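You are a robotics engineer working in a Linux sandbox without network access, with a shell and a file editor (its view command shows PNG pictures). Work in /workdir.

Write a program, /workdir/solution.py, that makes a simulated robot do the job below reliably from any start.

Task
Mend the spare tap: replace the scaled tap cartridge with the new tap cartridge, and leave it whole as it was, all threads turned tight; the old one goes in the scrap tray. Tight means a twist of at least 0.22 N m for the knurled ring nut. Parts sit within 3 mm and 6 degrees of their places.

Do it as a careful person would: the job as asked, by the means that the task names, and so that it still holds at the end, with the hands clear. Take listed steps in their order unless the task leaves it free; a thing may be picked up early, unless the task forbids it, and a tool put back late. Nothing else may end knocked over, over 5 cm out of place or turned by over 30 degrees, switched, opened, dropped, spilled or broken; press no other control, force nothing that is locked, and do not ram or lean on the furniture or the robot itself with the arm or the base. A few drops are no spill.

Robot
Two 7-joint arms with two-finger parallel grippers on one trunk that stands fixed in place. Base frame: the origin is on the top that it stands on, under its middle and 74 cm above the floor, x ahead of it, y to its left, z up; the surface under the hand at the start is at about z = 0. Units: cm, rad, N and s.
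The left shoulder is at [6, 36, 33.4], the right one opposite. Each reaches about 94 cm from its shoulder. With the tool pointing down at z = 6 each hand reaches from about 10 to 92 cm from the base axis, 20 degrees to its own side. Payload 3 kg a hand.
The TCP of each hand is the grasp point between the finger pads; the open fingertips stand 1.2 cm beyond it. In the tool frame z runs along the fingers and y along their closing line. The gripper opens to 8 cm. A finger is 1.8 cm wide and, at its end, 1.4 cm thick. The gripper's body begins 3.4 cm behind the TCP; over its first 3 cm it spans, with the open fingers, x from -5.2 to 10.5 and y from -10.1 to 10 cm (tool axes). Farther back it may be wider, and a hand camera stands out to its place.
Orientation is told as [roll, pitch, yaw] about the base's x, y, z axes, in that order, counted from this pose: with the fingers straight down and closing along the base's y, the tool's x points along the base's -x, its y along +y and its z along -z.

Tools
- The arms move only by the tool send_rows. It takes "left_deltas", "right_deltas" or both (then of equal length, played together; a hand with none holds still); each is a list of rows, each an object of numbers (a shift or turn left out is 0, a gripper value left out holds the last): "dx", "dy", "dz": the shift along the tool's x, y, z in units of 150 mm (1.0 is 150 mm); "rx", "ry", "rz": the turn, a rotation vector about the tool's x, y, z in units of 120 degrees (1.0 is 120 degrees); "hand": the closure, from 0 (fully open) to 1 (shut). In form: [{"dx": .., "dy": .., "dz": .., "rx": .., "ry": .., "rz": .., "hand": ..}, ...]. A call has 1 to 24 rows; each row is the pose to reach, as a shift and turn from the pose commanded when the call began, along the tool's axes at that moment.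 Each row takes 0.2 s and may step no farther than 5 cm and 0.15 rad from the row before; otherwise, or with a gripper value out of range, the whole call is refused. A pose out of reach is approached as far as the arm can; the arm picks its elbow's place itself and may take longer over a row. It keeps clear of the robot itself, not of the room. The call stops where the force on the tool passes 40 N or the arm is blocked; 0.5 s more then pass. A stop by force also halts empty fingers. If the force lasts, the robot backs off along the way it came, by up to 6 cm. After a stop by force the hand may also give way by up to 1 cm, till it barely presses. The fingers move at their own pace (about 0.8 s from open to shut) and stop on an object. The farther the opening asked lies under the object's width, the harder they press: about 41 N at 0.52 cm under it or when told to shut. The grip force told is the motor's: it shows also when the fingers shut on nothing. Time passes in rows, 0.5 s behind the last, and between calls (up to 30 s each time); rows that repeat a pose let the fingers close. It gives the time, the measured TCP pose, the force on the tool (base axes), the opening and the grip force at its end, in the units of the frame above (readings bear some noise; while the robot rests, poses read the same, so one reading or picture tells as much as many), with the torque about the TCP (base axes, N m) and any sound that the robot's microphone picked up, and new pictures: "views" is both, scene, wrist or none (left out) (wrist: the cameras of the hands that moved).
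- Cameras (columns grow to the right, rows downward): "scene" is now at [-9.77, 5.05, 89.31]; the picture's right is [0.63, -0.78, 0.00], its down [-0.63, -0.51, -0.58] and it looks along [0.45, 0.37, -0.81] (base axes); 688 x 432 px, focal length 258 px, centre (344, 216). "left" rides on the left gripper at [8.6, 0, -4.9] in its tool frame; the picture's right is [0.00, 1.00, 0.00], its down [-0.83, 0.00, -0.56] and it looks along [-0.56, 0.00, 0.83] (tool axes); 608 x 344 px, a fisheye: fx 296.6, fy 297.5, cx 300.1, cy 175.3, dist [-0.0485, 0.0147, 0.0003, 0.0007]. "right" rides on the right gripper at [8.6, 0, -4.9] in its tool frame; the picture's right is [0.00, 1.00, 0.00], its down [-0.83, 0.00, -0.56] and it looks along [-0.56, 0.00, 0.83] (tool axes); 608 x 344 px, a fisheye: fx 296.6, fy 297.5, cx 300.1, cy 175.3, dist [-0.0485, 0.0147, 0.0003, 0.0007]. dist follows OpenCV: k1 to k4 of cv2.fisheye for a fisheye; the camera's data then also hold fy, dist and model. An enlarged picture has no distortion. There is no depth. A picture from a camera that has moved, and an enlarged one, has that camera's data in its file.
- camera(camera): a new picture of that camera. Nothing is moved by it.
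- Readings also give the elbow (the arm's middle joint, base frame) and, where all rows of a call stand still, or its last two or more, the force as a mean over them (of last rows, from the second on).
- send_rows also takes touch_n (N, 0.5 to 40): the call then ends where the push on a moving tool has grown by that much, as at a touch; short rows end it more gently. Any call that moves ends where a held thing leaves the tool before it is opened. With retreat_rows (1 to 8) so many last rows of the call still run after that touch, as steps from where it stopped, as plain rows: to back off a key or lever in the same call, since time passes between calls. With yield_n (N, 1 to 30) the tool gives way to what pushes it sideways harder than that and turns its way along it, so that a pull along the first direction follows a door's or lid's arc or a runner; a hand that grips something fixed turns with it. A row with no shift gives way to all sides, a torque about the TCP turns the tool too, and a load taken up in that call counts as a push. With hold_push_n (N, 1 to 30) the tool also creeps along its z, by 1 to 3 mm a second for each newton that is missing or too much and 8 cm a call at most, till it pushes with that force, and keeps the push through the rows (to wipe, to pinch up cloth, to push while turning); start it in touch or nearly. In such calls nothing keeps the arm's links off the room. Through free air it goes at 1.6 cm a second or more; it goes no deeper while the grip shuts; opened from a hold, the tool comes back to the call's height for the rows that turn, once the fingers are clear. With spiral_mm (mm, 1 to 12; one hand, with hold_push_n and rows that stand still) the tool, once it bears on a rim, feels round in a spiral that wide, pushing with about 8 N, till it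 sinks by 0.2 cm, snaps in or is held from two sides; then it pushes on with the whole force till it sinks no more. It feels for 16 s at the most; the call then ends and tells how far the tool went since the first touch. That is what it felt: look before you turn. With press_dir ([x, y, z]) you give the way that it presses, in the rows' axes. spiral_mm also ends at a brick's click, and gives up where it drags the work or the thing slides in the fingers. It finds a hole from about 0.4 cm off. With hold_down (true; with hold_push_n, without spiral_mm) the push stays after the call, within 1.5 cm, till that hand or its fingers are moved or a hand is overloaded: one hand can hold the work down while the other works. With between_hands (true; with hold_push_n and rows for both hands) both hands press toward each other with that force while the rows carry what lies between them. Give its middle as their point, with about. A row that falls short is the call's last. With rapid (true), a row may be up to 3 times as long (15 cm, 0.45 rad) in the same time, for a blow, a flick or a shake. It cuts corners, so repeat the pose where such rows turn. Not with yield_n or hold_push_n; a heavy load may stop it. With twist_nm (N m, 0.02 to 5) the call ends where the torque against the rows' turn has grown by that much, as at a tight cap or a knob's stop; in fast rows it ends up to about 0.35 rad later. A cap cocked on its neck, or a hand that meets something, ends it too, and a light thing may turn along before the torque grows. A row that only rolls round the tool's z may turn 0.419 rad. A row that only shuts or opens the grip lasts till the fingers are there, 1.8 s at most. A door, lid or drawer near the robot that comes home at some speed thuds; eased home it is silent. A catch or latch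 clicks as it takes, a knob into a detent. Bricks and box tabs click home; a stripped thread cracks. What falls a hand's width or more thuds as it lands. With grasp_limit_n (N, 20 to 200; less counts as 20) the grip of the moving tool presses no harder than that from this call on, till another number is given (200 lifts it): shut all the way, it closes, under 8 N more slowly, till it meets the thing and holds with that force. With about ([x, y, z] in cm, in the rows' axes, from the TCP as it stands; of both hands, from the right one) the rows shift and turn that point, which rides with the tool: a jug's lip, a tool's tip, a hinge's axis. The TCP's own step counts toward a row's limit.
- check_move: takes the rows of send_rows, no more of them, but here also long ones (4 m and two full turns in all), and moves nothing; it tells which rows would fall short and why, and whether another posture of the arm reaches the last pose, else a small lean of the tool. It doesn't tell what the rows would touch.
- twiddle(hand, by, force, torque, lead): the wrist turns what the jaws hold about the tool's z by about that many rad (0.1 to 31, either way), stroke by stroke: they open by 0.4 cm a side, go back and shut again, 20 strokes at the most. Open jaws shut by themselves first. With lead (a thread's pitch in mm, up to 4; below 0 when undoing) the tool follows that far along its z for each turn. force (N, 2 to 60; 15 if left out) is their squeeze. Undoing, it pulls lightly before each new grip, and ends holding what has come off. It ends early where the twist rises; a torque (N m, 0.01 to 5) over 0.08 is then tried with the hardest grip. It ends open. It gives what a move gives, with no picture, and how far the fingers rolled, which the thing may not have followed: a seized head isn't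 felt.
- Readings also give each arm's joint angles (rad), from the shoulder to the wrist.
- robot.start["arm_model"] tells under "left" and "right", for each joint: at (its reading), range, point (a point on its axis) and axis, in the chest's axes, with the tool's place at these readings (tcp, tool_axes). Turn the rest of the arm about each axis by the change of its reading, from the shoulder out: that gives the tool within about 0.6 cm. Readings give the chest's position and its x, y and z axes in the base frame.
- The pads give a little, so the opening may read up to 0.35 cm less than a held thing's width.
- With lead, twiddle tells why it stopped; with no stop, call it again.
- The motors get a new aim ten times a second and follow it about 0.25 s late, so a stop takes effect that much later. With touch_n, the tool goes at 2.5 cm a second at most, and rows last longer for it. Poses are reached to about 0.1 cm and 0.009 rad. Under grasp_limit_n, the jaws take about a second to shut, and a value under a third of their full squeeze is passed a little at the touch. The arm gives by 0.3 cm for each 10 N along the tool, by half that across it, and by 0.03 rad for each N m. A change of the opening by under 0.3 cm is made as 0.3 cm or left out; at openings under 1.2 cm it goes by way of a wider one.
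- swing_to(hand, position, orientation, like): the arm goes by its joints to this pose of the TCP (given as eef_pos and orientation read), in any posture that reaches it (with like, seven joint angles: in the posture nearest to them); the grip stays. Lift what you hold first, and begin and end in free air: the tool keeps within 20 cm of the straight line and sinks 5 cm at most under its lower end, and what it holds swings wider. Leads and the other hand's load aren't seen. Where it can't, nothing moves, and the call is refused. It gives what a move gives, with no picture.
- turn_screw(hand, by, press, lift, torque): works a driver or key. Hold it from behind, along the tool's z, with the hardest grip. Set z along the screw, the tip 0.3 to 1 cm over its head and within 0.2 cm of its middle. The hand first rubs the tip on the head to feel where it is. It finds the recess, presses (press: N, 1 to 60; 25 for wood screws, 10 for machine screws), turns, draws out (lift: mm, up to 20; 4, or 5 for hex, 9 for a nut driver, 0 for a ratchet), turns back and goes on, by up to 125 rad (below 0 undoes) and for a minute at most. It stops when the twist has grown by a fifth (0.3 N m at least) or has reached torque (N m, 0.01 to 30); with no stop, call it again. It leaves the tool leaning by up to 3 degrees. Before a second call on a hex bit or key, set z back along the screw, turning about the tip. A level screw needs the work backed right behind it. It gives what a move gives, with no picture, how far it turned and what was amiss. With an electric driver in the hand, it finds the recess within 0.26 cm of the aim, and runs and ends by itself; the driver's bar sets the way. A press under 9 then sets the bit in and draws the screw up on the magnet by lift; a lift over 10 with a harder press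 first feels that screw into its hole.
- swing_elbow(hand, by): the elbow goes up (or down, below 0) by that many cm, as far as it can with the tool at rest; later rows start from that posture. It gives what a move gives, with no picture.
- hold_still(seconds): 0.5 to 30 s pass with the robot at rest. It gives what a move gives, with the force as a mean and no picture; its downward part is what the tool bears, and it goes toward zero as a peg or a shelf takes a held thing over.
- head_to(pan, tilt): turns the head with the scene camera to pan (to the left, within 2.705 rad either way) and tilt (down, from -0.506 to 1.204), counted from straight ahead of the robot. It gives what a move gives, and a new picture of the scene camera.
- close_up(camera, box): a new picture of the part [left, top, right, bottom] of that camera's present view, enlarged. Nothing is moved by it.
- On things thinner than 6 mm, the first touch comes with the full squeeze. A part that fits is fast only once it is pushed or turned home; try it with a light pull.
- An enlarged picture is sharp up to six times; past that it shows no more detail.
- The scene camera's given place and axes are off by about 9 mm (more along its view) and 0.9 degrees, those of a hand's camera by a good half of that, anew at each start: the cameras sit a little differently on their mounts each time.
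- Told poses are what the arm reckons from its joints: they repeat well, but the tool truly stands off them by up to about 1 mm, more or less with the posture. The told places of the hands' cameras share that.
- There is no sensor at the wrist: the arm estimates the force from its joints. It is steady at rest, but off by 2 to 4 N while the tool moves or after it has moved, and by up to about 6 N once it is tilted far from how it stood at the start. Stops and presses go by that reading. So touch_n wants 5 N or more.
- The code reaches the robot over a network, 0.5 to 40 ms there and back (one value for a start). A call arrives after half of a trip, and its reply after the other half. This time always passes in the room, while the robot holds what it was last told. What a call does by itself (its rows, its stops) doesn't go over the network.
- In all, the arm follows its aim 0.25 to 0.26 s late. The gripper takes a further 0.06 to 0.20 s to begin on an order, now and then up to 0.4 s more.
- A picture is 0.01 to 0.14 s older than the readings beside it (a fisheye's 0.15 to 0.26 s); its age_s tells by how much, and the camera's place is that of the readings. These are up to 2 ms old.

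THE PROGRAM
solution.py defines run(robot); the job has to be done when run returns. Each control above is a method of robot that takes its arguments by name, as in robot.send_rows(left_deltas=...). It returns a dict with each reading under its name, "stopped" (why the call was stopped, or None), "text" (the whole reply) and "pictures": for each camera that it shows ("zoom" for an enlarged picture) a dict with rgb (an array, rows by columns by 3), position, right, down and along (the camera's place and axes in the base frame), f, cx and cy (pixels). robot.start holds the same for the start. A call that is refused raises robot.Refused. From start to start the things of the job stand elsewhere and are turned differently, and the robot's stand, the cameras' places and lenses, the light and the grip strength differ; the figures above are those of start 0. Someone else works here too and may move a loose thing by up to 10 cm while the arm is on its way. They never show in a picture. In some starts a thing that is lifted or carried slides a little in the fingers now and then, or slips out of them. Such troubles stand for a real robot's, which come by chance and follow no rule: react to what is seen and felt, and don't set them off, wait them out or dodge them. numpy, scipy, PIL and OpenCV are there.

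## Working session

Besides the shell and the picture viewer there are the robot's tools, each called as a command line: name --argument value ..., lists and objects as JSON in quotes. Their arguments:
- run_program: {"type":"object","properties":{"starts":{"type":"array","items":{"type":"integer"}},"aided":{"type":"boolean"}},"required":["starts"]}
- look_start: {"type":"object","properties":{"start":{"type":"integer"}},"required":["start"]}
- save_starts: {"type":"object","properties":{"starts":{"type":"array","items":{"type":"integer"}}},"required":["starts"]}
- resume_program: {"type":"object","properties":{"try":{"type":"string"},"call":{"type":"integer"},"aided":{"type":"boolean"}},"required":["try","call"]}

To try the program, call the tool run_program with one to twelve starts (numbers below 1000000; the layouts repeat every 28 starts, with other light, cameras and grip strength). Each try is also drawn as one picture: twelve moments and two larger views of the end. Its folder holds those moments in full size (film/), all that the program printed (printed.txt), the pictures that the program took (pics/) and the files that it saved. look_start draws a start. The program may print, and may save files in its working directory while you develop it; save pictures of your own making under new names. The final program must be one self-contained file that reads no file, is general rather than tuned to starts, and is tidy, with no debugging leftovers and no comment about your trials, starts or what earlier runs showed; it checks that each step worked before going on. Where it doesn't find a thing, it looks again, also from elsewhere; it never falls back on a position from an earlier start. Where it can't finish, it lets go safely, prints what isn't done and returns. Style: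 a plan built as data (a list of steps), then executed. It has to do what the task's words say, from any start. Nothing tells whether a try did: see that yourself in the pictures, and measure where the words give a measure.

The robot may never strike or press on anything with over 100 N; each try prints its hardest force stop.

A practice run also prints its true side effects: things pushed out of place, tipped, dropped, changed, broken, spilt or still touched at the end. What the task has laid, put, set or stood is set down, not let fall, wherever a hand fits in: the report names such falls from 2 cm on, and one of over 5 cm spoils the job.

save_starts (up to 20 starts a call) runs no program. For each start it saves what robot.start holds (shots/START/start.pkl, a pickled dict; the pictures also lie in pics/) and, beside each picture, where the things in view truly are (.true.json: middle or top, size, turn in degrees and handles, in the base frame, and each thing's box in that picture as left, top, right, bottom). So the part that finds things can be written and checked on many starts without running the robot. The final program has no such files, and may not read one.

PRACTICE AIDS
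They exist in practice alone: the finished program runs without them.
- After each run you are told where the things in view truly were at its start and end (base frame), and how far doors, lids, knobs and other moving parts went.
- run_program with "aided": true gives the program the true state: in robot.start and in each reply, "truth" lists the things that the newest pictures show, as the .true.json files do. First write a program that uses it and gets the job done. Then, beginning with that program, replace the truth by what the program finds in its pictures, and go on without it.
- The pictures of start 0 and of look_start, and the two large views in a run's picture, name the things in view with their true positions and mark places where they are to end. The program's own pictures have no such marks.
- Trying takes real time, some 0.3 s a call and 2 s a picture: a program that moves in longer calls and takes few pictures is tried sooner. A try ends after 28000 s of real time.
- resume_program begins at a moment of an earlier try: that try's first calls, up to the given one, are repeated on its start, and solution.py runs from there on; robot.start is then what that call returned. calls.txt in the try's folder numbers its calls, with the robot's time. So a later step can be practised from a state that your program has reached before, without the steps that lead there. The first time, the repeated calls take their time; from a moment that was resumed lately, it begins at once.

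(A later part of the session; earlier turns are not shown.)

```bash
cd /workdir; python3 -c "
import pickle,json,glob
for i in range(28):
    s=pickle.load(open(f'shots/{i}/start.pkl','rb'))
    print(i,s['left_eef_pos'],s['left_orientation'],s['right_eef_pos'],s['right_orientation'],s['chest position'],s['head pan, tilt'])
    seen={}
    for c in ['scene','left','right']:
        t=json.load(open(f'shots/{i}/pics/000_{c}.true.json'))
        if isinstance(t,dict): t=t.get('things',t)
        for o in t:
            seen[o['name']]=o
    for n,o in seen.items():
        if any(w in n for w in ['tap','dome','scrap','ring','cartr','leaflet']): print('    ',{k:v for k,v in o.items() if k!='box'})
"
```

```text
0 [39.0, 51.8, 40.15] [0.0, 0.0, 0.004] [48.21, 5.38, 44.79] [0.0, 0.0, 0.0] [0.01, 0.0, 33.39] [0.682, 0.948]
     {'name': 'new tap cartridge', 'centre': [24.6, 32.5, 4.2], 'size': [3.5, 3.8, 8.4], 'yaw': -102.0, 'tilt': 0, 'foot_top_z': [0.0, 8.4]}
     {'name': 'tap handle', 'centre': [35.5, 28.9, 15.0], 'size': [10.8, 4.2, 3.4], 'yaw': -90.0, 'tilt': 3, 'foot_top_z': [13.0, 17.0]}
     {'name': 'dome cover', 'centre': [35.5, 25.5, 12.3], 'size': [4.7, 4.7, 2.2], 'yaw': -90.0, 'tilt': 0, 'foot_top_z': [11.2, 13.4]}
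     {'name': 'scrap tray', 'top': [22.8, 11.2, 0.4], 'size': [12.9, 9.4], 'yaw': 11.0}
     {'name': 'leaflet', 'centre': [57.6, 20.7, 13.3], 'size': [42.0, 19.3, 26.5], 'yaw': -103.0, 'tilt': 0, 'foot_top_z': [0.0, 26.5]}
1 [38.73, 50.26, 43.2] [0.0, -0.002, 0.0] [52.88, 10.29, 38.15] [0.002, 0.0, 0.002] [-0.02, -0.02, 33.4] [0.616, 1.063]
     {'name': 'new tap cartridge', 'centre': [24.5, 35.3, 4.2], 'size': [3.5, 3.8, 8.4], 'yaw': -129.0, 'tilt': 0, 'foot_top_z': [0.0, 8.4]}
     {'name': 'tap handle', 'centre': [35.5, 28.9, 15.0], 'size': [10.8, 4.2, 3.4], 'yaw': -90.0, 'tilt': 3, 'foot_top_z': [13.0, 17.0]}
     {'name': 'dome cover', 'centre': [35.5, 25.5, 12.3], 'size': [4.7, 4.7, 2.2], 'yaw': -90.0, 'tilt': 0, 'foot_top_z': [11.2, 13.4]}
     {'name': 'scrap tray', 'top': [23.6, 15.0, 0.4], 'size': [12.9, 9.4], 'yaw': -15.0}
     {'name': 'leaflet', 'centre': [53.8, 30.1, 13.3], 'size': [42.0, 19.3, 26.5], 'yaw': -103.0, 'tilt': 0, 'foot_top_z': [0.0, 26.5]}
2 [38.73, 54.86, 38.5] [0.0, 0.0, 0.0] [47.72, 8.64, 43.51] [0.0, 0.0, 0.0] [0.01, -0.02, 33.39] [0.925, 1.038]
     {'name': 'new tap cartridge', 'centre': [24.4, 41.7, 4.2], 'size': [3.5, 3.8, 8.4], 'yaw': -99.0, 'tilt': 0, 'foot_top_z': [0.0, 8.4]}
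     {'name': 'tap handle', 'centre': [35.5, 28.9, 15.0], 'size': [10.8, 4.2, 3.4], 'yaw': -90.0, 'tilt': 3, 'foot_top_z': [13.0, 17.0]}
     {'name': 'dome cover', 'centre': [35.5, 25.5, 12.3], 'size': [4.7, 4.7, 2.2], 'yaw': -90.0, 'tilt': 0, 'foot_top_z': [11.2, 13.4]}
     {'name': 'scrap tray', 'top': [20.5, 28.4, 0.4], 'size': [12.9, 9.4], 'yaw': -90.0}
     {'name': 'leaflet', 'centre': [54.8, 26.3, 13.3], 'size': [42.0, 19.3, 26.5], 'yaw': -82.0, 'tilt': 0, 'foot_top_z': [0.0, 26.5]}
3 [45.26, 47.7, 43.44] [0.0, 0.0, 0.0] [54.96, 0.13, 37.7] [0.0, 0.0, -0.003] [-0.0, 0.02, 33.41] [0.454, 1.121]
     {'name': 'new tap cartridge', 'centre': [41.3, 35.1, 4.2], 'size': [3.5, 3.8, 8.4], 'yaw': 161.0, 'tilt': 0, 'foot_top_z': [0.0, 8.4]}
     {'name': 'tap handle', 'centre': [35.5, 28.9, 15.0], 'size': [10.8, 4.2, 3.4], 'yaw': -90.0, 'tilt': 3, 'foot_top_z': [13.0, 17.0]}
     {'name': 'dome cover', 'centre': [35.5, 25.5, 12.3], 'size': [4.7, 4.7, 2.2], 'yaw': -90.0, 'tilt': 0, 'foot_top_z': [11.2, 13.4]}
     {'name': 'scrap tray', 'top': [18.7, 13.1, 0.4], 'size': [12.9, 9.4], 'yaw': 30.0}
     {'name': 'leaflet', 'centre': [67.9, -29.5, 13.3], 'size': [42.0, 19.3, 26.5], 'yaw': -90.0, 'tilt': 0, 'foot_top_z': [0.0, 26.5]}
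4 [39.47, 54.36, 41.05] [0.0, 0.0, 0.0] [48.39, 3.31, 41.01] [0.0, 0.0, 0.0] [-0.02, 0.0, 33.4] [0.415, 1.059]
     {'name': 'new tap cartridge', 'centre': [22.2, 26.4, 4.2], 'size': [3.5, 3.8, 8.4], 'yaw': 131.0, 'tilt': 0, 'foot_top_z': [0.0, 8.4]}
     {'name': 'tap handle', 'centre': [35.5, 28.9, 15.0], 'size': [10.8, 4.2, 3.4], 'yaw': -90.0, 'tilt': 3, 'foot_top_z': [13.0, 17.0]}
     {'name': 'dome cover', 'centre': [35.5, 25.5, 12.3], 'size': [4.7, 4.7, 2.2], 'yaw': -90.0, 'tilt': 0, 'foot_top_z': [11.2, 13.4]}
     {'name': 'scrap tray', 'centre': [32.0, 11.0, 1.1], 'size': [13.5, 10.0, 2.2], 'yaw': 2.0, 'tilt': 0, 'foot_top_z': [0.0, 2.2]}
     {'name': 'leaflet', 'centre': [56.0, 26.9, 13.3], 'size': [42.0, 19.3, 26.5], 'yaw': -82.0, 'tilt': 0, 'foot_top_z': [0.0, 26.5]}
5 [38.31, 39.82, 40.63] [0.0, 0.0, 0.0] [54.65, 1.45, 36.53] [0.0, 0.0, 0.002] [-0.0, 0.01, 33.4] [0.592, 1.075]
     {'name': 'new tap cartridge', 'centre': [32.5, 51.4, 4.2], 'size': [3.5, 3.8, 8.4], 'yaw': -68.0, 'tilt': 0, 'foot_top_z': [0.0, 8.4]}
     {'name': 'tap handle', 'centre': [35.5, 38.9, 15.0], 'size': [10.8, 4.2, 3.4], 'yaw': -90.0, 'tilt': 3, 'foot_top_z': [13.0, 17.0]}
     {'name': 'dome cover', 'centre': [35.5, 35.5, 12.3], 'size': [4.7, 4.7, 2.2], 'yaw': -90.0, 'tilt': 0, 'foot_top_z': [11.2, 13.4]}
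     {'name': 'scrap tray', 'top': [18.7, 25.0, 0.4], 'size': [12.9, 9.4], 'yaw': 14.0}
     {'name': 'leaflet', 'centre': [65.5, 32.3, 13.3], 'size': [42.0, 19.3, 26.5], 'yaw': -92.0, 'tilt': 0, 'foot_top_z': [0.0, 26.5]}
6 [37.41, 53.72, 45.41] [0.0, 0.0, 0.001] [47.72, 8.7, 42.79] [0.0, 0.0, 0.0] [0.01, 0.01, 33.41] [0.815, 1.04]
     {'name': 'new tap cartridge', 'centre': [30.6, 36.1, 4.2], 'size': [3.5, 3.8, 8.4], 'yaw': -149.0, 'tilt': 0, 'foot_top_z': [0.0, 8.4]}
     {'name': 'tap handle', 'centre': [35.5, 28.9, 15.0], 'size': [10.8, 4.2, 3.4], 'yaw': -90.0, 'tilt': 3, 'foot_top_z': [13.0, 17.0]}
     {'name': 'dome cover', 'centre': [35.5, 25.5, 12.3], 'size': [4.7, 4.7, 2.2], 'yaw': -90.0, 'tilt': 0, 'foot_top_z': [11.2, 13.4]}
     {'name': 'scrap tray', 'top': [19.9, 23.1, 0.4], 'size': [12.9, 9.4], 'yaw': -90.0}
     {'name': 'leaflet', 'centre': [56.6, 25.9, 13.3], 'size': [42.0, 19.3, 26.5], 'yaw': -96.0, 'tilt': 0, 'foot_top_z': [0.0, 26.5]}
7 [40.48, 53.6, 42.54] [-0.002, 0.001, 0.0] [62.37, 2.79, 35.34] [0.0, 0.0, 0.0] [0.0, 0.02, 33.4] [0.482, 1.082]
     {'name': 'new tap cartridge', 'centre': [42.6, 39.9, 4.2], 'size': [3.5, 3.8, 8.4], 'yaw': -25.0, 'tilt': 0, 'foot_top_z': [0.0, 8.4]}
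     {'name': 'tap handle', 'centre': [35.5, 28.9, 15.0], 'size': [10.8, 4.2, 3.4], 'yaw': -90.0, 'tilt': 3, 'foot_top_z': [13.0, 17.0]}
     {'name': 'dome cover', 'centre': [35.5, 25.5, 12.3], 'size': [4.7, 4.7, 2.2], 'yaw': -90.0, 'tilt': 0, 'foot_top_z': [11.2, 13.4]}
     {'name': 'scrap tray', 'top': [24.6, 13.8, 0.4], 'size': [12.9, 9.4], 'yaw': -16.0}
     {'name': 'leaflet', 'centre': [67.9, -29.5, 13.3], 'size': [42.0, 19.3, 26.5], 'yaw': -90.0, 'tilt': 0, 'foot_top_z': [0.0, 26.5]}
8 [42.89, 51.7, 34.83] [0.0, 0.0, 0.0] [47.68, 9.05, 39.07] [0.0, 0.0, 0.0] [0.0, 0.01, 33.39] [0.487, 1.037]
     {'name': 'new tap cartridge', 'centre': [23.8, 47.6, 4.2], 'size': [3.5, 3.8, 8.4], 'yaw': -50.0, 'tilt': 0, 'foot_top_z': [0.0, 8.4]}
     {'name': 'tap handle', 'centre': [35.5, 38.9, 15.0], 'size': [10.8, 4.2, 3.4], 'yaw': -90.0, 'tilt': 3, 'foot_top_z': [13.0, 17.0]}
     {'name': 'dome cover', 'centre': [35.5, 35.5, 12.3], 'size': [4.7, 4.7, 2.2], 'yaw': -90.0, 'tilt': 0, 'foot_top_z': [11.2, 13.4]}
     {'name': 'scrap tray', 'centre': [32.7, 17.1, 1.1], 'size': [13.5, 10.0, 2.2], 'yaw': 7.0, 'tilt': 0, 'foot_top_z': [0.0, 2.2]}
     {'name': 'leaflet', 'centre': [56.8, 30.9, 13.3], 'size': [42.0, 19.3, 26.5], 'yaw': -90.0, 'tilt': 0, 'foot_top_z': [0.0, 26.5]}
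9 [37.33, 41.72, 41.44] [0.005, -0.002, -0.003] [47.54, 9.76, 40.64] [0.002, -0.002, 0.002] [-0.01, 0.02, 33.42] [0.375, 1.103]
     {'name': 'new tap cartridge', 'centre': [29.7, 37.4, 4.2], 'size': [3.5, 3.8, 8.4], 'yaw': 118.0, 'tilt': 0, 'foot_top_z': [0.0, 8.4]}
     {'name': 'tap handle', 'centre': [35.5, 28.9, 15.0], 'size': [10.8, 4.2, 3.4], 'yaw': -90.0, 'tilt': 3, 'foot_top_z': [13.0, 17.0]}
     {'name': 'dome cover', 'centre': [35.5, 25.5, 12.3], 'size': [4.7, 4.7, 2.2], 'yaw': -90.0, 'tilt': 0, 'foot_top_z': [11.2, 13.4]}
     {'name': 'scrap tray', 'top': [20.9, 19.0, 0.4], 'size': [12.9, 9.4], 'yaw': -8.0}
     {'name': 'leaflet', 'centre': [53.7, 22.5, 13.3], 'size': [42.0, 19.3, 26.5], 'yaw': -87.0, 'tilt': 0, 'foot_top_z': [0.0, 26.5]}
10 [48.36, 50.53, 35.05] [0.0, 0.0, 0.002] [60.68, 0.12, 41.02] [0.0, 0.0, 0.0] [-0.01, 0.01, 33.41] [0.365, 1.056]
     {'name': 'new tap cartridge', 'centre': [23.1, 22.0, 4.2], 'size': [3.5, 3.8, 8.4], 'yaw': 77.0, 'tilt': 0, 'foot_top_z': [0.0, 8.4]}
     {'name': 'tap handle', 'centre': [35.5, 28.9, 15.0], 'size': [10.8, 4.2, 3.4], 'yaw': -90.0, 'tilt': 3, 'foot_top_z': [13.0, 17.0]}
     {'name': 'dome cover', 'centre': [35.5, 25.5, 12.3], 'size': [4.7, 4.7, 2.2], 'yaw': -90.0, 'tilt': 0, 'foot_top_z': [11.2, 13.4]}
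     {'name': 'scrap tray', 'top': [36.3, 10.6, 0.4], 'size': [12.9, 9.4], 'yaw': 30.0}
     {'name': 'leaflet', 'centre': [67.9, -29.5, 13.3], 'size': [42.0, 19.3, 26.5], 'yaw': -90.0, 'tilt': 0, 'foot_top_z': [0.0, 26.5]}
11 [42.81, 51.77, 37.71] [0.0, 0.0, 0.0] [48.44, 0.22, 44.54] [-0.005, -0.003, 0.0] [0.01, -0.0, 33.39] [0.216, 1.096]
     {'name': 'new tap cartridge', 'centre': [22.9, 28.0, 4.2], 'size': [3.5, 3.8, 8.4], 'yaw': -101.0, 'tilt': 0, 'foot_top_z': [0.0, 8.4]}
     {'name': 'tap handle', 'centre': [35.5, 28.9, 15.0], 'size': [10.8, 4.2, 3.4], 'yaw': -90.0, 'tilt': 3, 'foot_top_z': [13.0, 17.0]}
     {'name': 'dome cover', 'centre': [35.5, 25.5, 12.3], 'size': [4.7, 4.7, 2.2], 'yaw': -90.0, 'tilt': 0, 'foot_top_z': [11.2, 13.4]}
     {'name': 'scrap tray', 'top': [30.8, 14.0, 0.4], 'size': [12.9, 9.4], 'yaw': -27.0}
     {'name': 'leaflet', 'centre': [58.8, 25.4, 13.3], 'size': [42.0, 19.3, 26.5], 'yaw': -72.0, 'tilt': 0, 'foot_top_z': [0.0, 26.5]}
12 [45.06, 47.16, 42.83] [0.007, 0.003, 0.002] [54.12, 10.78, 39.0] [0.0, 0.0, 0.0] [0.01, 0.0, 33.41] [0.501, 1.1]
     {'name': 'new tap cartridge', 'centre': [43.4, 17.6, 4.2], 'size': [3.5, 3.8, 8.4], 'yaw': -135.0, 'tilt': 0, 'foot_top_z': [0.0, 8.4]}
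     {'name': 'tap handle', 'centre': [35.5, 28.9, 15.0], 'size': [10.8, 4.2, 3.4], 'yaw': -90.0, 'tilt': 3, 'foot_top_z': [13.0, 17.0]}
     {'name': 'dome cover', 'centre': [35.5, 25.5, 12.3], 'size': [4.7, 4.7, 2.2], 'yaw': -90.0, 'tilt': 0, 'foot_top_z': [11.2, 13.4]}
     {'name': 'scrap tray', 'top': [22.1, 12.1, 0.4], 'size': [12.9, 9.4], 'yaw': -38.0}
     {'name': 'leaflet', 'centre': [58.6, 18.7, 13.3], 'size': [42.0, 19.3, 26.5], 'yaw': -91.0, 'tilt': 0, 'foot_top_z': [0.0, 26.5]}
13 [38.57, 50.52, 45.12] [0.0, 0.0, 0.0] [48.14, 5.8, 37.32] [0.0, 0.0, 0.0] [0.01, 0.0, 33.39] [0.881, 1.201]
     {'name': 'new tap cartridge', 'centre': [40.1, 19.7, 4.2], 'size': [3.5, 3.8, 8.4], 'yaw': 103.0, 'tilt': 0, 'foot_top_z': [0.0, 8.4]}
     {'name': 'tap handle', 'centre': [30.5, 28.9, 15.0], 'size': [10.8, 4.2, 3.4], 'yaw': -90.0, 'tilt': 3, 'foot_top_z': [13.0, 17.0]}
     {'name': 'dome cover', 'centre': [30.5, 25.5, 12.3], 'size': [4.7, 4.7, 2.2], 'yaw': -90.0, 'tilt': 0, 'foot_top_z': [11.2, 13.4]}
     {'name': 'scrap tray', 'top': [12.8, 16.2, 0.4], 'size': [12.9, 9.4], 'yaw': -38.0}
     {'name': 'leaflet', 'centre': [59.6, 32.5, 13.3], 'size': [42.0, 19.3, 26.5], 'yaw': -96.0, 'tilt': 0, 'foot_top_z': [0.0, 26.5]}
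14 [34.87, 46.83, 36.09] [0.0, 0.0, 0.0] [56.41, 0.93, 37.15] [0.002, 0.0, -0.002] [0.0, -0.01, 33.39] [1.072, 1.15]
     {'name': 'new tap cartridge', 'centre': [20.7, 28.7, 4.2], 'size': [3.5, 3.8, 8.4], 'yaw': 41.0, 'tilt': 0, 'foot_top_z': [0.0, 8.4]}
     {'name': 'tap handle', 'centre': [35.5, 28.9, 15.0], 'size': [10.8, 4.2, 3.4], 'yaw': -90.0, 'tilt': 3, 'foot_top_z': [13.0, 17.0]}
     {'name': 'dome cover', 'centre': [35.5, 25.5, 12.3], 'size': [4.7, 4.7, 2.2], 'yaw': -90.0, 'tilt': 0, 'foot_top_z': [11.2, 13.4]}
     {'name': 'scrap tray', 'centre': [33.5, 41.2, 1.1], 'size': [13.5, 10.0, 2.2], 'yaw': 95.0, 'tilt': 0, 'foot_top_z': [0.0, 2.2]}
     {'name': 'leaflet', 'centre': [67.9, -29.5, 13.3], 'size': [42.0, 19.3, 26.5], 'yaw': -90.0, 'tilt': 0, 'foot_top_z': [0.0, 26.5]}
15 [38.03, 55.36, 39.4] [0.0, 0.0, 0.002] [40.81, 4.47, 44.93] [0.0, 0.0, 0.0] [0.01, 0.0, 33.4] [0.457, 1.051]
     {'name': 'new tap cartridge', 'centre': [40.2, 45.6, 4.2], 'size': [3.5, 3.8, 8.4], 'yaw': -102.0, 'tilt': 0, 'foot_top_z': [0.0, 8.4]}
     {'name': 'tap handle', 'centre': [35.5, 38.9, 15.0], 'size': [10.8, 4.2, 3.4], 'yaw': -90.0, 'tilt': 3, 'foot_top_z': [13.0, 17.0]}
     {'name': 'dome cover', 'centre': [35.5, 35.5, 12.3], 'size': [4.7, 4.7, 2.2], 'yaw': -90.0, 'tilt': 0, 'foot_top_z': [11.2, 13.4]}
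     {'name': 'scrap tray', 'top': [27.1, 23.3, 0.4], 'size': [12.9, 9.4], 'yaw': -24.0}
     {'name': 'leaflet', 'centre': [60.8, 36.4, 13.3], 'size': [42.0, 19.3, 26.5], 'yaw': -106.0, 'tilt': 0, 'foot_top_z': [0.0, 26.5]}
16 [36.09, 42.76, 42.0] [0.0, 0.0, 0.0] [48.46, 2.73, 37.81] [0.0, 0.0, 0.001] [-0.01, 0.01, 33.4] [0.948, 1.201]
     {'name': 'new tap cartridge', 'centre': [19.6, 29.4, 4.2], 'size': [3.5, 3.8, 8.4], 'yaw': -145.0, 'tilt': 0, 'foot_top_z': [0.0, 8.4]}
     {'name': 'tap handle', 'centre': [35.5, 28.9, 15.0], 'size': [10.8, 4.2, 3.4], 'yaw': -90.0, 'tilt': 3, 'foot_top_z': [13.0, 17.0]}
     {'name': 'dome cover', 'centre': [35.5, 25.5, 12.3], 'size': [4.7, 4.7, 2.2], 'yaw': -90.0, 'tilt': 0, 'foot_top_z': [11.2, 13.4]}
     {'name': 'scrap tray', 'top': [19.3, 10.1, 0.4], 'size': [12.9, 9.4], 'yaw': 14.0}
     {'name': 'leaflet', 'centre': [55.5, 17.0, 13.3], 'size': [42.0, 19.3, 26.5], 'yaw': -86.0, 'tilt': 0, 'foot_top_z': [0.0, 26.5]}
17 [39.5, 51.13, 37.93] [0.0, 0.002, 0.002] [48.45, 0.95, 43.16] [0.0, 0.0, 0.002] [-0.01, -0.0, 33.4] [0.539, 1.025]
     {'name': 'new tap cartridge', 'centre': [40.4, 59.6, 4.2], 'size': [3.5, 3.8, 8.4], 'yaw': -153.0, 'tilt': 0, 'foot_top_z': [0.0, 8.4]}
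     {'name': 'tap handle', 'centre': [35.5, 38.9, 15.0], 'size': [10.8, 4.2, 3.4], 'yaw': -90.0, 'tilt': 3, 'foot_top_z': [13.0, 17.0]}
     {'name': 'dome cover', 'centre': [35.5, 35.5, 12.3], 'size': [4.7, 4.7, 2.2], 'yaw': -90.0, 'tilt': 0, 'foot_top_z': [11.2, 13.4]}
     {'name': 'scrap tray', 'top': [29.4, 21.1, 0.4], 'size': [12.9, 9.4], 'yaw': -31.0}
     {'name': 'leaflet', 'centre': [67.9, -19.5, 13.3], 'size': [42.0, 19.3, 26.5], 'yaw': -90.0, 'tilt': 0, 'foot_top_z': [0.0, 26.5]}
18 [41.33, 53.01, 41.73] [0.002, -0.002, 0.002] [48.49, 0.75, 41.61] [0.0, 0.0, 0.0] [0.0, -0.01, 33.42] [0.45, 1.117]
     {'name': 'new tap cartridge', 'centre': [25.1, 36.4, 4.2], 'size': [3.5, 3.8, 8.4], 'yaw': 2.0, 'tilt': 0, 'foot_top_z': [0.0, 8.4]}
     {'name': 'tap handle', 'centre': [30.5, 28.9, 15.0], 'size': [10.8, 4.2, 3.4], 'yaw': -90.0, 'tilt': 3, 'foot_top_z': [13.0, 17.0]}
     {'name': 'dome cover', 'centre': [30.5, 25.5, 12.3], 'size': [4.7, 4.7, 2.2], 'yaw': -90.0, 'tilt': 0, 'foot_top_z': [11.2, 13.4]}
     {'name': 'scrap tray', 'top': [24.1, 11.1, 0.4], 'size': [12.9, 9.4], 'yaw': 19.0}
     {'name': 'leaflet', 'centre': [61.4, 31.4, 13.3], 'size': [42.0, 19.3, 26.5], 'yaw': -90.0, 'tilt': 0, 'foot_top_z': [0.0, 26.5]}
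19 [35.63, 44.73, 44.14] [0.0, 0.001, 0.002] [53.18, 2.89, 34.82] [0.0, 0.0, 0.0] [-0.01, -0.01, 33.39] [0.784, 0.981]
     {'name': 'new tap cartridge', 'centre': [22.7, 24.8, 4.2], 'size': [3.5, 3.8, 8.4], 'yaw': 177.0, 'tilt': 0, 'foot_top_z': [0.0, 8.4]}
     {'name': 'tap handle', 'centre': [35.5, 28.9, 15.0], 'size': [10.8, 4.2, 3.4], 'yaw': -90.0, 'tilt': 3, 'foot_top_z': [13.0, 17.0]}
     {'name': 'dome cover', 'centre': [35.5, 25.5, 12.3], 'size': [4.7, 4.7, 2.2], 'yaw': -90.0, 'tilt': 0, 'foot_top_z': [11.2, 13.4]}
     {'name': 'scrap tray', 'centre': [28.7, 6.8, 1.1], 'size': [13.5, 10.0, 2.2], 'yaw': 2.0, 'tilt': 0, 'foot_top_z': [0.0, 2.2]}
     {'name': 'leaflet', 'centre': [67.9, -29.5, 13.3], 'size': [42.0, 19.3, 26.5], 'yaw': -90.0, 'tilt': 0, 'foot_top_z': [0.0, 26.5]}
20 [41.89, 44.43, 43.08] [-0.002, 0.0, 0.004] [48.03, 6.75, 38.78] [0.0, 0.0, 0.0] [0.02, 0.01, 33.42] [0.476, 1.094]
     {'name': 'new tap cartridge', 'centre': [23.5, 38.5, 4.2], 'size': [3.5, 3.8, 8.4], 'yaw': -17.0, 'tilt': 0, 'foot_top_z': [0.0, 8.4]}
     {'name': 'tap handle', 'centre': [35.5, 28.9, 15.0], 'size': [10.8, 4.2, 3.4], 'yaw': -90.0, 'tilt': 3, 'foot_top_z': [13.0, 17.0]}
     {'name': 'dome cover', 'centre': [35.5, 25.5, 12.3], 'size': [4.7, 4.7, 2.2], 'yaw': -90.0, 'tilt': 0, 'foot_top_z': [11.2, 13.4]}
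     {'name': 'scrap tray', 'top': [23.8, 15.0, 0.4], 'size': [12.9, 9.4], 'yaw': 14.0}
     {'name': 'leaflet', 'centre': [56.8, 27.9, 13.3], 'size': [42.0, 19.3, 26.5], 'yaw': -94.0, 'tilt': 0, 'foot_top_z': [0.0, 26.5]}
21 [38.43, 40.23, 45.29] [0.001, 0.004, -0.002] [69.45, -36.01, 38.97] [0.0, 0.0, 0.0] [-0.01, -0.01, 33.39] [0.532, 1.114]
     {'name': 'new tap cartridge', 'centre': [26.6, 29.0, 4.2], 'size': [3.5, 3.8, 8.4], 'yaw': -82.0, 'tilt': 0, 'foot_top_z': [0.0, 8.4]}
     {'name': 'tap handle', 'centre': [35.5, 23.9, 15.0], 'size': [10.8, 4.2, 3.4], 'yaw': -90.0, 'tilt': 3, 'foot_top_z': [13.0, 17.0]}
     {'name': 'dome cover', 'centre': [35.5, 20.5, 12.3], 'size': [4.7, 4.7, 2.2], 'yaw': -90.0, 'tilt': 0, 'foot_top_z': [11.2, 13.4]}
     {'name': 'scrap tray', 'top': [32.8, 7.1, 0.4], 'size': [12.9, 9.4], 'yaw': -29.0}
     {'name': 'leaflet', 'centre': [59.9, 28.6, 13.3], 'size': [42.0, 19.3, 26.5], 'yaw': -110.0, 'tilt': 0, 'foot_top_z': [0.0, 26.5]}
22 [36.54, 53.72, 45.43] [-0.002, 0.0, 0.0] [59.95, 0.89, 38.67] [0.0, 0.0, 0.0] [-0.02, -0.01, 33.41] [0.871, 0.963]
     {'name': 'new tap cartridge', 'centre': [26.0, 41.9, 4.2], 'size': [3.5, 3.8, 8.4], 'yaw': 21.0, 'tilt': 0, 'foot_top_z': [0.0, 8.4]}
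     {'name': 'tap handle', 'centre': [30.5, 33.9, 15.0], 'size': [10.8, 4.2, 3.4], 'yaw': -90.0, 'tilt': 3, 'foot_top_z': [13.0, 17.0]}
     {'name': 'dome cover', 'centre': [30.5, 30.5, 12.3], 'size': [4.7, 4.7, 2.2], 'yaw': -90.0, 'tilt': 0, 'foot_top_z': [11.2, 13.4]}
     {'name': 'scrap tray', 'top': [31.8, 13.7, 0.4], 'size': [12.9, 9.4], 'yaw': -14.0}
     {'name': 'leaflet', 'centre': [62.9, -24.5, 13.3], 'size': [42.0, 19.3, 26.5], 'yaw': -90.0, 'tilt': 0, 'foot_top_z': [0.0, 26.5]}
23 [46.13, 48.85, 35.72] [0.0, 0.0, 0.002] [55.56, 6.88, 34.9] [0.0, 0.0, 0.0] [0.0, -0.0, 33.39] [1.051, 0.981]
     {'name': 'new tap cartridge', 'centre': [28.1, 46.2, 4.2], 'size': [3.5, 3.8, 8.4], 'yaw': -149.0, 'tilt': 0, 'foot_top_z': [0.0, 8.4]}
     {'name': 'tap handle', 'centre': [30.5, 33.9, 15.0], 'size': [10.8, 4.2, 3.4], 'yaw': -90.0, 'tilt': 3, 'foot_top_z': [13.0, 17.0]}
     {'name': 'dome cover', 'centre': [30.5, 30.5, 12.3], 'size': [4.7, 4.7, 2.2], 'yaw': -90.0, 'tilt': 0, 'foot_top_z': [11.2, 13.4]}
     {'name': 'scrap tray', 'top': [22.9, 16.1, 0.4], 'size': [12.9, 9.4], 'yaw': 6.0}
     {'name': 'leaflet', 'centre': [62.9, -24.5, 13.3], 'size': [42.0, 19.3, 26.5], 'yaw': -90.0, 'tilt': 0, 'foot_top_z': [0.0, 26.5]}
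24 [40.76, 54.71, 40.12] [0.0, 0.0, 0.002] [53.29, 7.27, 38.34] [0.0, 0.0, 0.002] [0.01, -0.0, 33.4] [0.597, 1.066]
     {'name': 'new tap cartridge', 'centre': [29.4, 43.0, 4.2], 'size': [3.5, 3.8, 8.4], 'yaw': -71.0, 'tilt': 0, 'foot_top_z': [0.0, 8.4]}
     {'name': 'tap handle', 'centre': [35.5, 33.9, 15.0], 'size': [10.8, 4.2, 3.4], 'yaw': -90.0, 'tilt': 3, 'foot_top_z': [13.0, 17.0]}
     {'name': 'dome cover', 'centre': [35.5, 30.5, 12.3], 'size': [4.7, 4.7, 2.2], 'yaw': -90.0, 'tilt': 0, 'foot_top_z': [11.2, 13.4]}
     {'name': 'scrap tray', 'top': [27.6, 17.8, 0.4], 'size': [12.9, 9.4], 'yaw': -28.0}
     {'name': 'leaflet', 'centre': [54.2, 39.7, 13.3], 'size': [42.0, 19.3, 26.5], 'yaw': -100.0, 'tilt': 0, 'foot_top_z': [0.0, 26.5]}
25 [38.11, 50.13, 42.38] [0.0, 0.0, 0.002] [47.77, 8.85, 44.65] [0.0, 0.0, -0.002] [0.01, -0.0, 33.4] [1.052, 1.154]
     {'name': 'new tap cartridge', 'centre': [25.4, 55.2, 4.2], 'size': [3.5, 3.8, 8.4], 'yaw': -154.0, 'tilt': 0, 'foot_top_z': [0.0, 8.4]}
     {'name': 'tap handle', 'centre': [35.5, 38.9, 15.0], 'size': [10.8, 4.2, 3.4], 'yaw': -90.0, 'tilt': 3, 'foot_top_z': [13.0, 17.0]}
     {'name': 'dome cover', 'centre': [35.5, 35.5, 12.3], 'size': [4.7, 4.7, 2.2], 'yaw': -90.0, 'tilt': 0, 'foot_top_z': [11.2, 13.4]}
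     {'name': 'scrap tray', 'top': [29.3, 19.3, 0.4], 'size': [12.9, 9.4], 'yaw': -34.0}
     {'name': 'leaflet', 'centre': [58.6, 35.1, 13.3], 'size': [42.0, 19.3, 26.5], 'yaw': -108.0, 'tilt': 0, 'foot_top_z': [0.0, 26.5]}
26 [35.76, 43.08, 42.2] [0.0, 0.0, 0.0] [47.78, 8.05, 44.8] [0.0, 0.0, 0.005] [-0.02, 0.01, 33.41] [0.489, 1.08]
     {'name': 'new tap cartridge', 'centre': [23.3, 32.3, 4.2], 'size': [3.5, 3.8, 8.4], 'yaw': -142.0, 'tilt': 0, 'foot_top_z': [0.0, 8.4]}
     {'name': 'tap handle', 'centre': [35.5, 33.9, 15.0], 'size': [10.8, 4.2, 3.4], 'yaw': -90.0, 'tilt': 3, 'foot_top_z': [13.0, 17.0]}
     {'name': 'dome cover', 'centre': [35.5, 30.5, 12.3], 'size': [4.7, 4.7, 2.2], 'yaw': -90.0, 'tilt': 0, 'foot_top_z': [11.2, 13.4]}
     {'name': 'scrap tray', 'top': [25.0, 15.1, 0.4], 'size': [12.9, 9.4], 'yaw': -32.0}
     {'name': 'leaflet', 'centre': [55.8, 28.1, 13.3], 'size': [42.0, 19.3, 26.5], 'yaw': -73.0, 'tilt': 0, 'foot_top_z': [0.0, 26.5]}
27 [41.2, 53.11, 41.06] [0.0, 0.0, 0.002] [48.08, 6.7, 39.44] [0.0, 0.0, 0.0] [0.01, -0.01, 33.4] [0.33, 1.04]
     {'name': 'new tap cartridge', 'centre': [22.6, 35.4, 4.2], 'size': [3.5, 3.8, 8.4], 'yaw': 108.0, 'tilt': 0, 'foot_top_z': [0.0, 8.4]}
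     {'name': 'tap handle', 'centre': [30.5, 28.9, 15.0], 'size': [10.8, 4.2, 3.4], 'yaw': -90.0, 'tilt': 3, 'foot_top_z': [13.0, 17.0]}
     {'name': 'dome cover', 'centre': [30.5, 25.5, 12.3], 'size': [4.7, 4.7, 2.2], 'yaw': -90.0, 'tilt': 0, 'foot_top_z': [11.2, 13.4]}
     {'name': 'scrap tray', 'top': [12.5, 14.2, 0.4], 'size': [12.9, 9.4], 'yaw': 4.0}
     {'name': 'leaflet', 'centre': [52.0, 33.0, 13.3], 'size': [42.0, 19.3, 26.5], 'yaw': -79.0, 'tilt': 0, 'foot_top_z': [0.0, 26.5]}
```

```bash
mkdir -p /workdir/dev; cd /workdir; cat > dev/lib0.py <<'EOF'
import numpy as np, cv2, pickle
from scipy.spatial.transform import Rotation as Rot
R0 = np.diag([-1.0, 1.0, -1.0])
def ori2R(o): return Rot.from_euler('xyz', o).as_matrix() @ R0
def R2ori(R): return Rot.from_matrix(R @ R0.T).as_euler('xyz')
class Arm:
    def __init__(s, robot, side):
        s.robot, s.side = robot, side
        s.last = robot.start
        s.sync()
    def sync(s):
        s.p = np.array(s.last[s.side+'_eef_pos'], float); s.R = ori2R(s.last[s.side+'_orientation'])
    def rows(s, p, R, hand=None, step=4.0, rstep=0.13, n=None):
        d = s.R.T @ (np.array(p, float) - s.p); rv = Rot.from_matrix(s.R.T @ R).as_rotvec()
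        n = n or max(1, int(np.ceil(max(np.linalg.norm(d)/step, np.linalg.norm(rv)/rstep))))
        out = []
        for i in range(1, n+1):
            a = d*i/n/15; b = rv*i/n/np.radians(120)
            r = dict(dx=a[0], dy=a[1], dz=a[2], rx=b[0], ry=b[1], rz=b[2])
            r = {k: float(v) for k, v in r.items()}
            if hand is not None: r['hand'] = float(hand)
            out.append(r)
        return out
    def send(s, rows, **kw):
        s.last = s.robot.send_rows(**{s.side+'_deltas': rows}, **kw)
        return s.last
    def go(s, p, ori=None, hand=None, R=None, step=4.0, rstep=0.13, **kw):
        if R is None: R = s.R if ori is None else ori2R(ori)
        while True:
            rows = s.rows(p, R, hand, step, rstep)
            if len(rows) <= 24:
                r = s.send(rows, **kw)
                if r['stopped']: s.sync()
                else: s.p = np.array(p, float); s.R = R
                return r
            r = s.send(rows[:24])
            if r['stopped']: s.sync(); return r
            f = 24/len(rows)
            s.R = s.R @ Rot.from_rotvec(Rot.from_matrix(s.R.T @ R).as_rotvec()*f).as_matrix(); s.p = s.p + (np.array(p)-s.p)*f
    def grip(s, hand, **kw):
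        return s.send([dict(hand=float(hand))], **kw)
def brief(r, side='left'):
    return {k.replace(side+'_',''): r[k] for k in r if k.startswith(side) or k in ('stopped','clock')}
EOF
cat > dev/e1.py <<'EOF'
def run(robot):
    L = Arm(robot, 'left'); Rr = Arm(robot, 'right')
    r = Rr.go([45, -20, 45], [0,0,0]); print(r['text'])
    r = L.go([35, 25, 38], [0,-0.6,-0.2], views='both'); print(r['text']); print(r.get('truth'))
    robot.close_up(camera='left', box=[100,0,500,300])
    r = L.go([30, 25.5, 27], [0,0,0], views='both'); print(r['text']); print(r.get('truth'))
    r = robot.close_up(camera='left', box=[200,50,400,250]); print(r['text'])
    r = L.go([35.5, 25.5, 24], [0,0,0], views='both'); print(r['text']); print(r.get('truth'))
    r = robot.close_up(camera='left', box=[200,50,400,250]); print(r['text'])
    r = L.go([27, 27, 17], [0,-0.6,0], views='both'); print(r['text']); print(r.get('truth'))
    r = robot.close_up(camera='left', box=[200,50,400,250]); print(r['text'])
EOF
cat dev/lib0.py dev/e1.py > solution.py
```

```text
(no output)
```

run_program --starts '[0]' --aided true

```text
start 0: the program ran to its end; ended at 8 s after 9 calls; force stops 0; side effects: none; picture: runs/003_start0/film.png
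truly, at the start (base frame, cm): new tap cartridge middle [24.6, 32.5, 4.2], turned -102.0 degrees; tap handle middle [35.5, 28.9, 15.0], turned -90.0 degrees; dome cover middle [35.5, 25.5, 12.3], turned -90.0 degrees; scrap tray top [22.8, 11.2, 0.4], turned 11.0 degrees; filter housing middle [39.1, 69.0, 6.9], turned -90.0 degrees; filter housing middle [30.3, 69.0, 6.9], turned -90.0 degrees; pump unit middle [52.5, -9.5, 7.6], turned -90.0 degrees; filter housing middle [21.5, 69.0, 6.9], turned -90.0 degrees; leaflet middle [57.6, 20.7, 13.3], turned -103.0 degrees; turned pump stand middle [52.5, -9.5, 5.0], turned -90.0 degrees; soap flask middle [43.5, -11.5, 5.6], turned -90.0 degrees
truly, at the end (base frame, cm): new tap cartridge middle [24.6, 32.5, 4.2], turned -102.0 degrees; tap handle middle [35.5, 28.9, 15.0], turned -90.0 degrees; dome cover middle [35.5, 25.5, 12.3], turned -90.0 degrees; scrap tray top [22.8, 11.2, 0.4], turned 11.0 degrees; leaflet middle [57.6, 20.7, 13.3], turned -103.0 degrees; scrap tray middle [22.8, 11.2, 1.1], turned 11.0 degrees; brush pot middle [28.5, -3.0, 2.4], turned -90.0 degrees; rail bow middle [52.4, -31.0, 7.5], turned -90.0 degrees; pump unit middle [52.5, -9.5, 7.6], turned -90.0 degrees; soap flask middle [43.5, -11.5, 5.6], turned -90.0 degrees; turned pump stand middle [52.5, -9.5, 5.0], turned -90.0 degrees; leaflet middle [67.9, -29.5, 13.3], turned -90.0 degrees; caddy base middle [40.6, -29.5, 2.7], turned -90.0 degrees; pump collar middle [35.0, -13.0, 1.0], turned -90.0 degrees; pump head middle [27.0, -13.8, 1.1], turned -90.0 degrees
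 and 0.105 rad)
right_eef_pos: [44.98, -20.02, 45.0]
right_orientation: [0.0, 0.0, 0.002]
right_contact_force: [0.2, -0.7, -0.4]
right_wrist_torque: [0.06, -0.04, -0.1]
right_finger_gap: 7.99
right_gripper_force: 0.0
right_joint angles: [0.358, -0.438, 0.026, 2.217, 0.01, 1.365, 0.379]
right_elbow: [0.4, -37.91, 65.49]
left joints allow a turn about the tool's z of: [3.491, -2.443]
chest position: [0.01, 0.0, 33.39]
chest axes: [[1.0, 0.0001, 0.0], [-0.0001, 1.0, 0.0], [0.0, 0.0, 1.0]]
head pan, tilt: [0.682, 0.948]
[{'name': 'new tap cartridge', 'centre': [24.6, 32.5, 4.2], 'size': [3.5, 3.8, 8.4], 'yaw': -102.0, 'tilt': 0, 'foot_top_z': [0.0, 8.4]}, {'name': 'tap handle', 'centre': [35.5, 28.9, 15.0], 'size': [10.8, 4.2, 3.4], 'yaw': -90.0, 'tilt': 3, 'foot_top_z': [13.0, 17.0]}, {'name': 'dome cover', 'centre': [35.5, 25.5, 12.3], 'size': [4.7, 4.7, 2.2], 'yaw': -90.0, 'tilt': 0, 'foot_top_z': [11.2, 13.4]}, {'name': 'scrap tray', 'top': [22.8, 11.2, 0.4], 'size': [12.9, 9.4], 'yaw': 11.0}, {'name': 'leaflet', 'centre': [57.6, 20.7, 13.3], 'size': [42.0, 19.3, 26.5], 'yaw': -103.0, 'tilt': 0, 'foot_top_z': [0.0, 26.5]}, {'name': 'scrap tray', 'centre': [22.8, 11.2, 1.1], 'size': [13.5, 10.0, 2.2], 'yaw': 11.0, 'tilt': 0, 'foot_top_z': [0.0, 2.2]}, {'name': 'brush pot', 'centre': [28.5, -3.0, 2.4], 'size': [5.2, 5.2, 4.8], 'yaw': -90.0, 'tilt': 0, 'foot_top_z': [0.0, 4.8]}, {'name': 'rail bow', 'centre': [52.4, -31.0, 7.5], 'size': [20.7, 1.4, 14.2], 'yaw': -90.0, 'tilt': 1, 'foot_top_z': [0.4, 14.6]}, {'name': 'pump unit', 'centre': [52.5, -9.5, 7.6], 'size': [2.6, 2.6, 13.2], 'yaw': -90.0, 'tilt': 0, 'foot_top_z': [1.0, 14.2]}, {'name': 'soap flask', 'centre': [43.5, -11.5, 5.6], 'size': [5.2, 5.2, 11.2], 'yaw': -90.0, 'tilt': 0, 'foot_top_z': [0.0, 11.2]}, {'name':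 'turned pump stand', 'centre': [52.5, -9.5, 5.0], 'size': [6.0, 6.0, 10.0], 'yaw': -90.0, 'tilt': 0, 'foot_top_z': [0.0, 10.0]}, {'name': 'leaflet', 'centre': [67.9, -29.5, 13.3], 'size': [42.0, 19.3, 26.5], 'yaw': -90.0, 'tilt': 0, 'foot_top_z': [0.0, 26.5]}, {'name': 'caddy base', 'centre': [40.6, -29.5, 2.7], 'size': [22.8, 10.2, 5.4], 'yaw': -90.0, 'tilt': 0, 'foot_top_z': [0.0, 5.4]}, {'name': 'pump collar', 'centre': [35.0, -13.0, 1.0], 'size': [3.4, 3.4, 1.9], 'yaw': -90.0, 'tilt': 0, 'foot_top_z': [0.0, 1.9]}, {'name': 'pump head', 'centre': [27.0, -13.8, 1.1], 'size': [5.4, 2.7, 2.1], 'yaw': -90.0, 'tilt': 0, 'foot_top_z': [0.0, 2.1]}]
2.70 times; it has an f, cx and cy of its own
```

```bash
cd /workdir; ls -R runs/003_start0 | head -70; cat runs/003_start0/calls.txt | cut -c1-200; grep -v "^\[{" runs/003_start0/printed.txt | head -80
```

```text
runs/003_start0:
calls.txt
film
film.png
pics
printed.txt
solution.py

runs/003_start0/film:
00_0s.png
01_0s.png
02_4s.png
03_4s.png
04_6s.png
05_6s.png
06_7s.png
07_7s.png
08_8s.png
09_8s.png
10_8s.png
11_8s.png

runs/003_start0/pics:
000_left.json
000_left.png
000_right.json
000_right.png
000_scene.json
000_scene.png
002_left.json
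002_left.png
002_scene.json
002_scene.png
003_zoom.json
003_zoom.png
004_left.json
004_left.png
004_scene.json
004_scene.png
005_zoom.json
005_zoom.png
006_left.json
006_left.png
006_scene.json
006_scene.png
007_zoom.json
007_zoom.png
008_left.json
008_left.png
008_scene.json
008_scene.png
009_zoom.json
009_zoom.png
1 2.1 s send_rows
2 4.0 s send_rows
3 4.1 s close_up
4 5.6 s send_rows
5 5.6 s close_up
6 6.6 s send_rows
7 6.6 s close_up
8 7.6 s send_rows
9 7.6 s close_up
clock: 2.1
left_eef_pos: [39.01, 51.79, 40.14]
left_orientation: [0.0, 0.0, 0.004]
left_contact_force: [-0.1, -0.1, -0.9]
left_wrist_torque: [0.01, -0.04, -0.06]
left_finger_gap: 7.99
left_gripper_force: 0.0
left_joint angles: [-0.464, -0.611, 0.014, 2.473, 0.009, 1.279, -0.452]
left_elbow: [-4.1, 30.79, 64.02]
right_eef_pos: [44.95, -20.03, 44.98]
right_orientation: [0.0, 0.0, 0.0]
right_contact_force: [1.6, -0.2, -0.8]
right_wrist_torque: [-0.02, 0.18, -0.04]
right_finger_gap: 7.99
right_gripper_force: 0.1
right_joint angles: [0.358, -0.44, 0.026, 2.218, 0.012, 1.363, 0.379]
right_elbow: [0.32, -37.89, 65.51]
right joints allow a turn about the tool's z of: [2.793, -5.061]
chest position: [0.01, 0.0, 33.39]
chest axes: [[1.0, -0.0001, 0.0], [0.0001, 1.0, 0.0], [0.0, 0.0, 1.0]]
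head pan, tilt: [0.682, 0.948]
clock: 4.0
left_eef_pos: [34.98, 25.03, 38.0]
left_orientation: [0.002, -0.602, -0.195]
left_contact_force: [-0.6, 1.7, 2.1]
left_wrist_torque: [-0.05, 0.15, 0.09]
left_finger_gap: 7.99
left_gripper_force: 0.2
left_joint angles: [0.035, -1.302, 0.415, 3.032, 0.494, 0.806, -0.157]
left_elbow: [-22.51, 33.6, 49.09]
right_eef_pos: [44.96, -19.98, 44.98]
right_orientation: [0.0, 0.0, 0.0]
right_contact_force: [1.2, -0.3, -0.6]
right_wrist_torque: [-0.04, 0.12, -0.06]
right_finger_gap: 7.99
right_gripper_force: 0.1
right_joint angles: [0.358, -0.438, 0.026, 2.217, 0.01, 1.365, 0.38]
right_elbow: [0.32, -37.89, 65.51]
left joints allow a turn about the tool's z of: [3.491, -2.618]
chest position: [0.01, 0.0, 33.39]
chest axes: [[1.0, 0.0, 0.0], [0.0, 1.0, 0.0], [0.0, 0.0, 1.0]]
head pan, tilt: [0.682, 0.948]
clock: 5.6
left_eef_pos: [29.98, 25.49, 27.03]
left_orientation: [-0.001, -0.003, 0.0]
left_contact_force: [1.4, 0.2, 0.4]
left_wrist_torque: [0.15, 0.17, 0.0]
left_finger_gap: 7.99
left_gripper_force: 0.0
left_joint angles: [-0.049, -1.019, 0.503, 2.978, 0.464, 1.161, 0.035]
left_elbow: [-16.88, 30.89, 56.09]
right_eef_pos: [44.97, -19.98, 44.99]
right_orientation: [0.0, 0.0, 0.0]
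right_contact_force: [1.0, -0.5, -0.6]
right_wrist_torque: [0.0, 0.1, -0.06]
right_finger_gap: 7.99
right_gripper_force: 0.0
right_joint angles: [0.358, -0.44, 0.026, 2.217, 0.01, 1.363, 0.38]
right_elbow: [0.32, -37.89, 65.51]
left joints allow a turn about the tool's z of: [4.887, -2.443]
chest position: [0.01, 0.0, 33.39]
chest axes: [[1.0, 0.0, 0.0], [0.0, 1.0, 0.0], [0.0, 0.0, 1.0]]
head pan, tilt: [0.682, 0.948]
2.70 times; it has an f, cx and cy of its own
clock: 6.6
left_eef_pos: [35.45, 25.48, 24.01]
left_orientation: [-0.002, 0.004, -0.002]
left_contact_force: [-0.5, 0.7, 0.1]
left_wrist_torque: [0.03, 0.01, -0.04]
left_finger_gap: 7.99
left_gripper_force: 0.1
left_joint angles: [-0.161, -0.709, 0.562, 2.896, 0.452, 0.929, 0.0]
left_elbow: [-8.4, 29.2, 61.89]
right_eef_pos: [45.01, -20.05, 45.02]
right_orientation: [0.0, 0.0, 0.0]
right_contact_force: [0.9, -0.6, -1.5]
right_wrist_torque: [0.05, 0.08, -0.17]
right_finger_gap: 7.99
right_gripper_force: 0.0
right_joint angles: [0.358, -0.438, 0.026, 2.215, 0.01, 1.363, 0.377]
```

View /workdir/runs/003_start0/film.png

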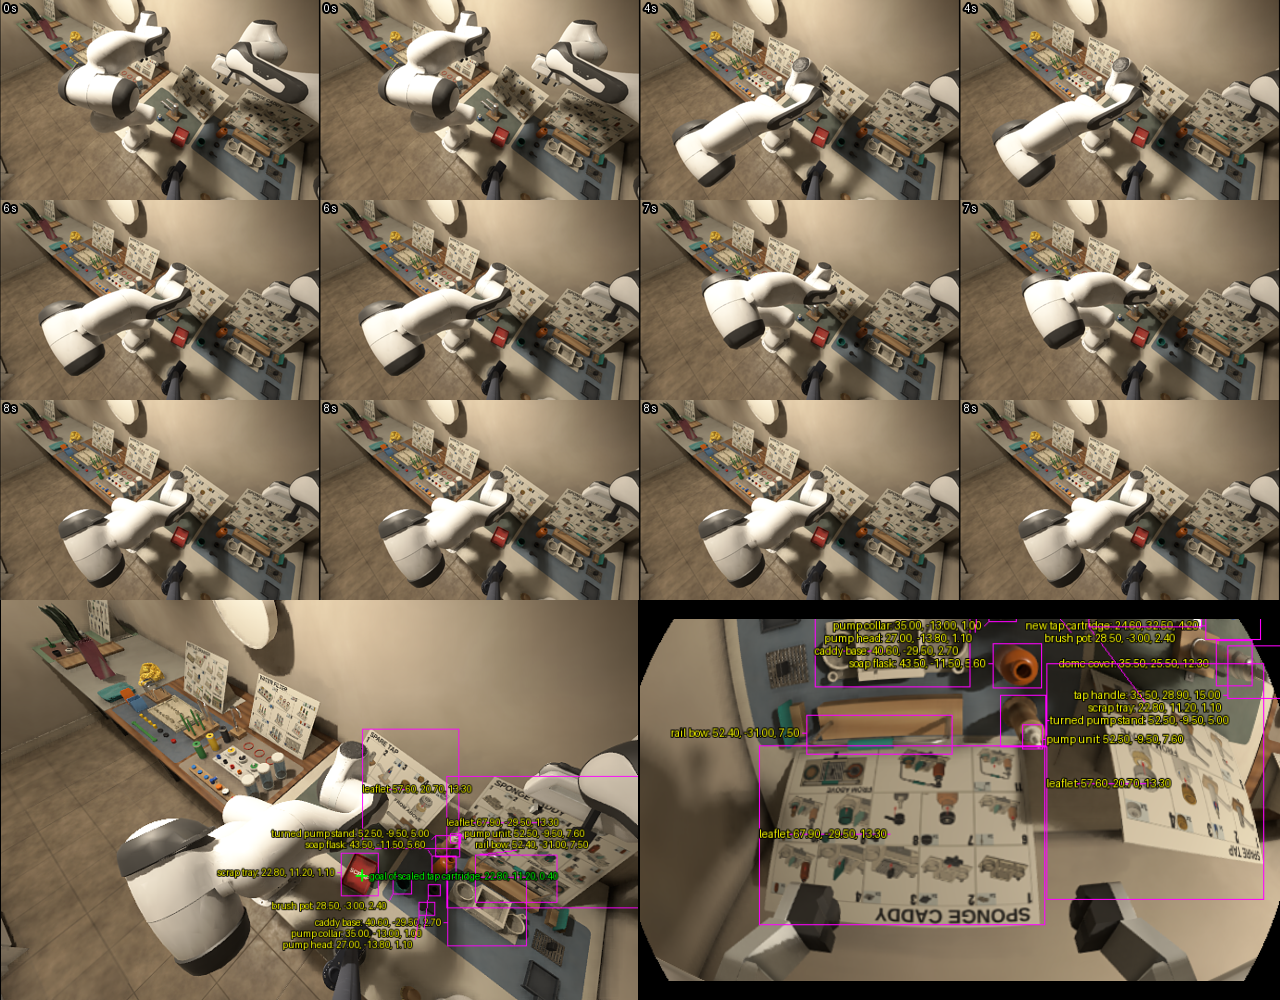

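```bash
cd /workdir; cat > dev/mont.py <<'EOF'
import sys, cv2, numpy as np
def mont(files, out, cols=2, w=None, rot=False):
    ims=[cv2.imread(f) if isinstance(f,str) else f for f in files]
    if rot: ims=[cv2.rotate(i,cv2.ROTATE_180) for i in ims]
    if w: ims=[cv2.resize(i,(w,int(i.shape[0]*w/i.shape[1])),interpolation=cv2.INTER_AREA if w<i.shape[1] else cv2.INTER_CUBIC) for i in ims]
    H=max(i.shape[0] for i in ims); W=max(i.shape[1] for i in ims)
    rows=(len(ims)+cols-1)//cols
    M=np.zeros((rows*H,cols*W,3),np.uint8)
    for k,i in enumerate(ims):
        M[k//cols*H:k//cols*H+i.shape[0],k%cols*W:k%cols*W+i.shape[1]]=i
    cv2.imwrite(out,M)
if __name__=='__main__':
    a=sys.argv
    mont(a[5:],a[1],int(a[2]),int(a[3]) or None,a[4]=='r')
EOF
cd runs/003_start0/pics; cat 003_zoom.json; file 003_zoom.png 005_zoom.png; python3 /workdir/dev/mont.py /tmp/m.png 2 0 r 002_left.png 004_left.png 006_left.png 008_left.png;  python3 /workdir/dev/mont.py /tmp/m2.png 2 0 r 003_zoom.png 005_zoom.png 007_zoom.png 009_zoom.png
```

```text
{"position": [25.34, 26.84, 37.12], "right": [0.1931, 0.9811, 0.0005], "down": [0.3567, -0.0707, 0.9316], "along": [0.9141, -0.1797, -0.3636], "f": 305.3, "cx": 304.0, "cy": 351.2, "age_s": 0.201}bash: file: command not found
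```

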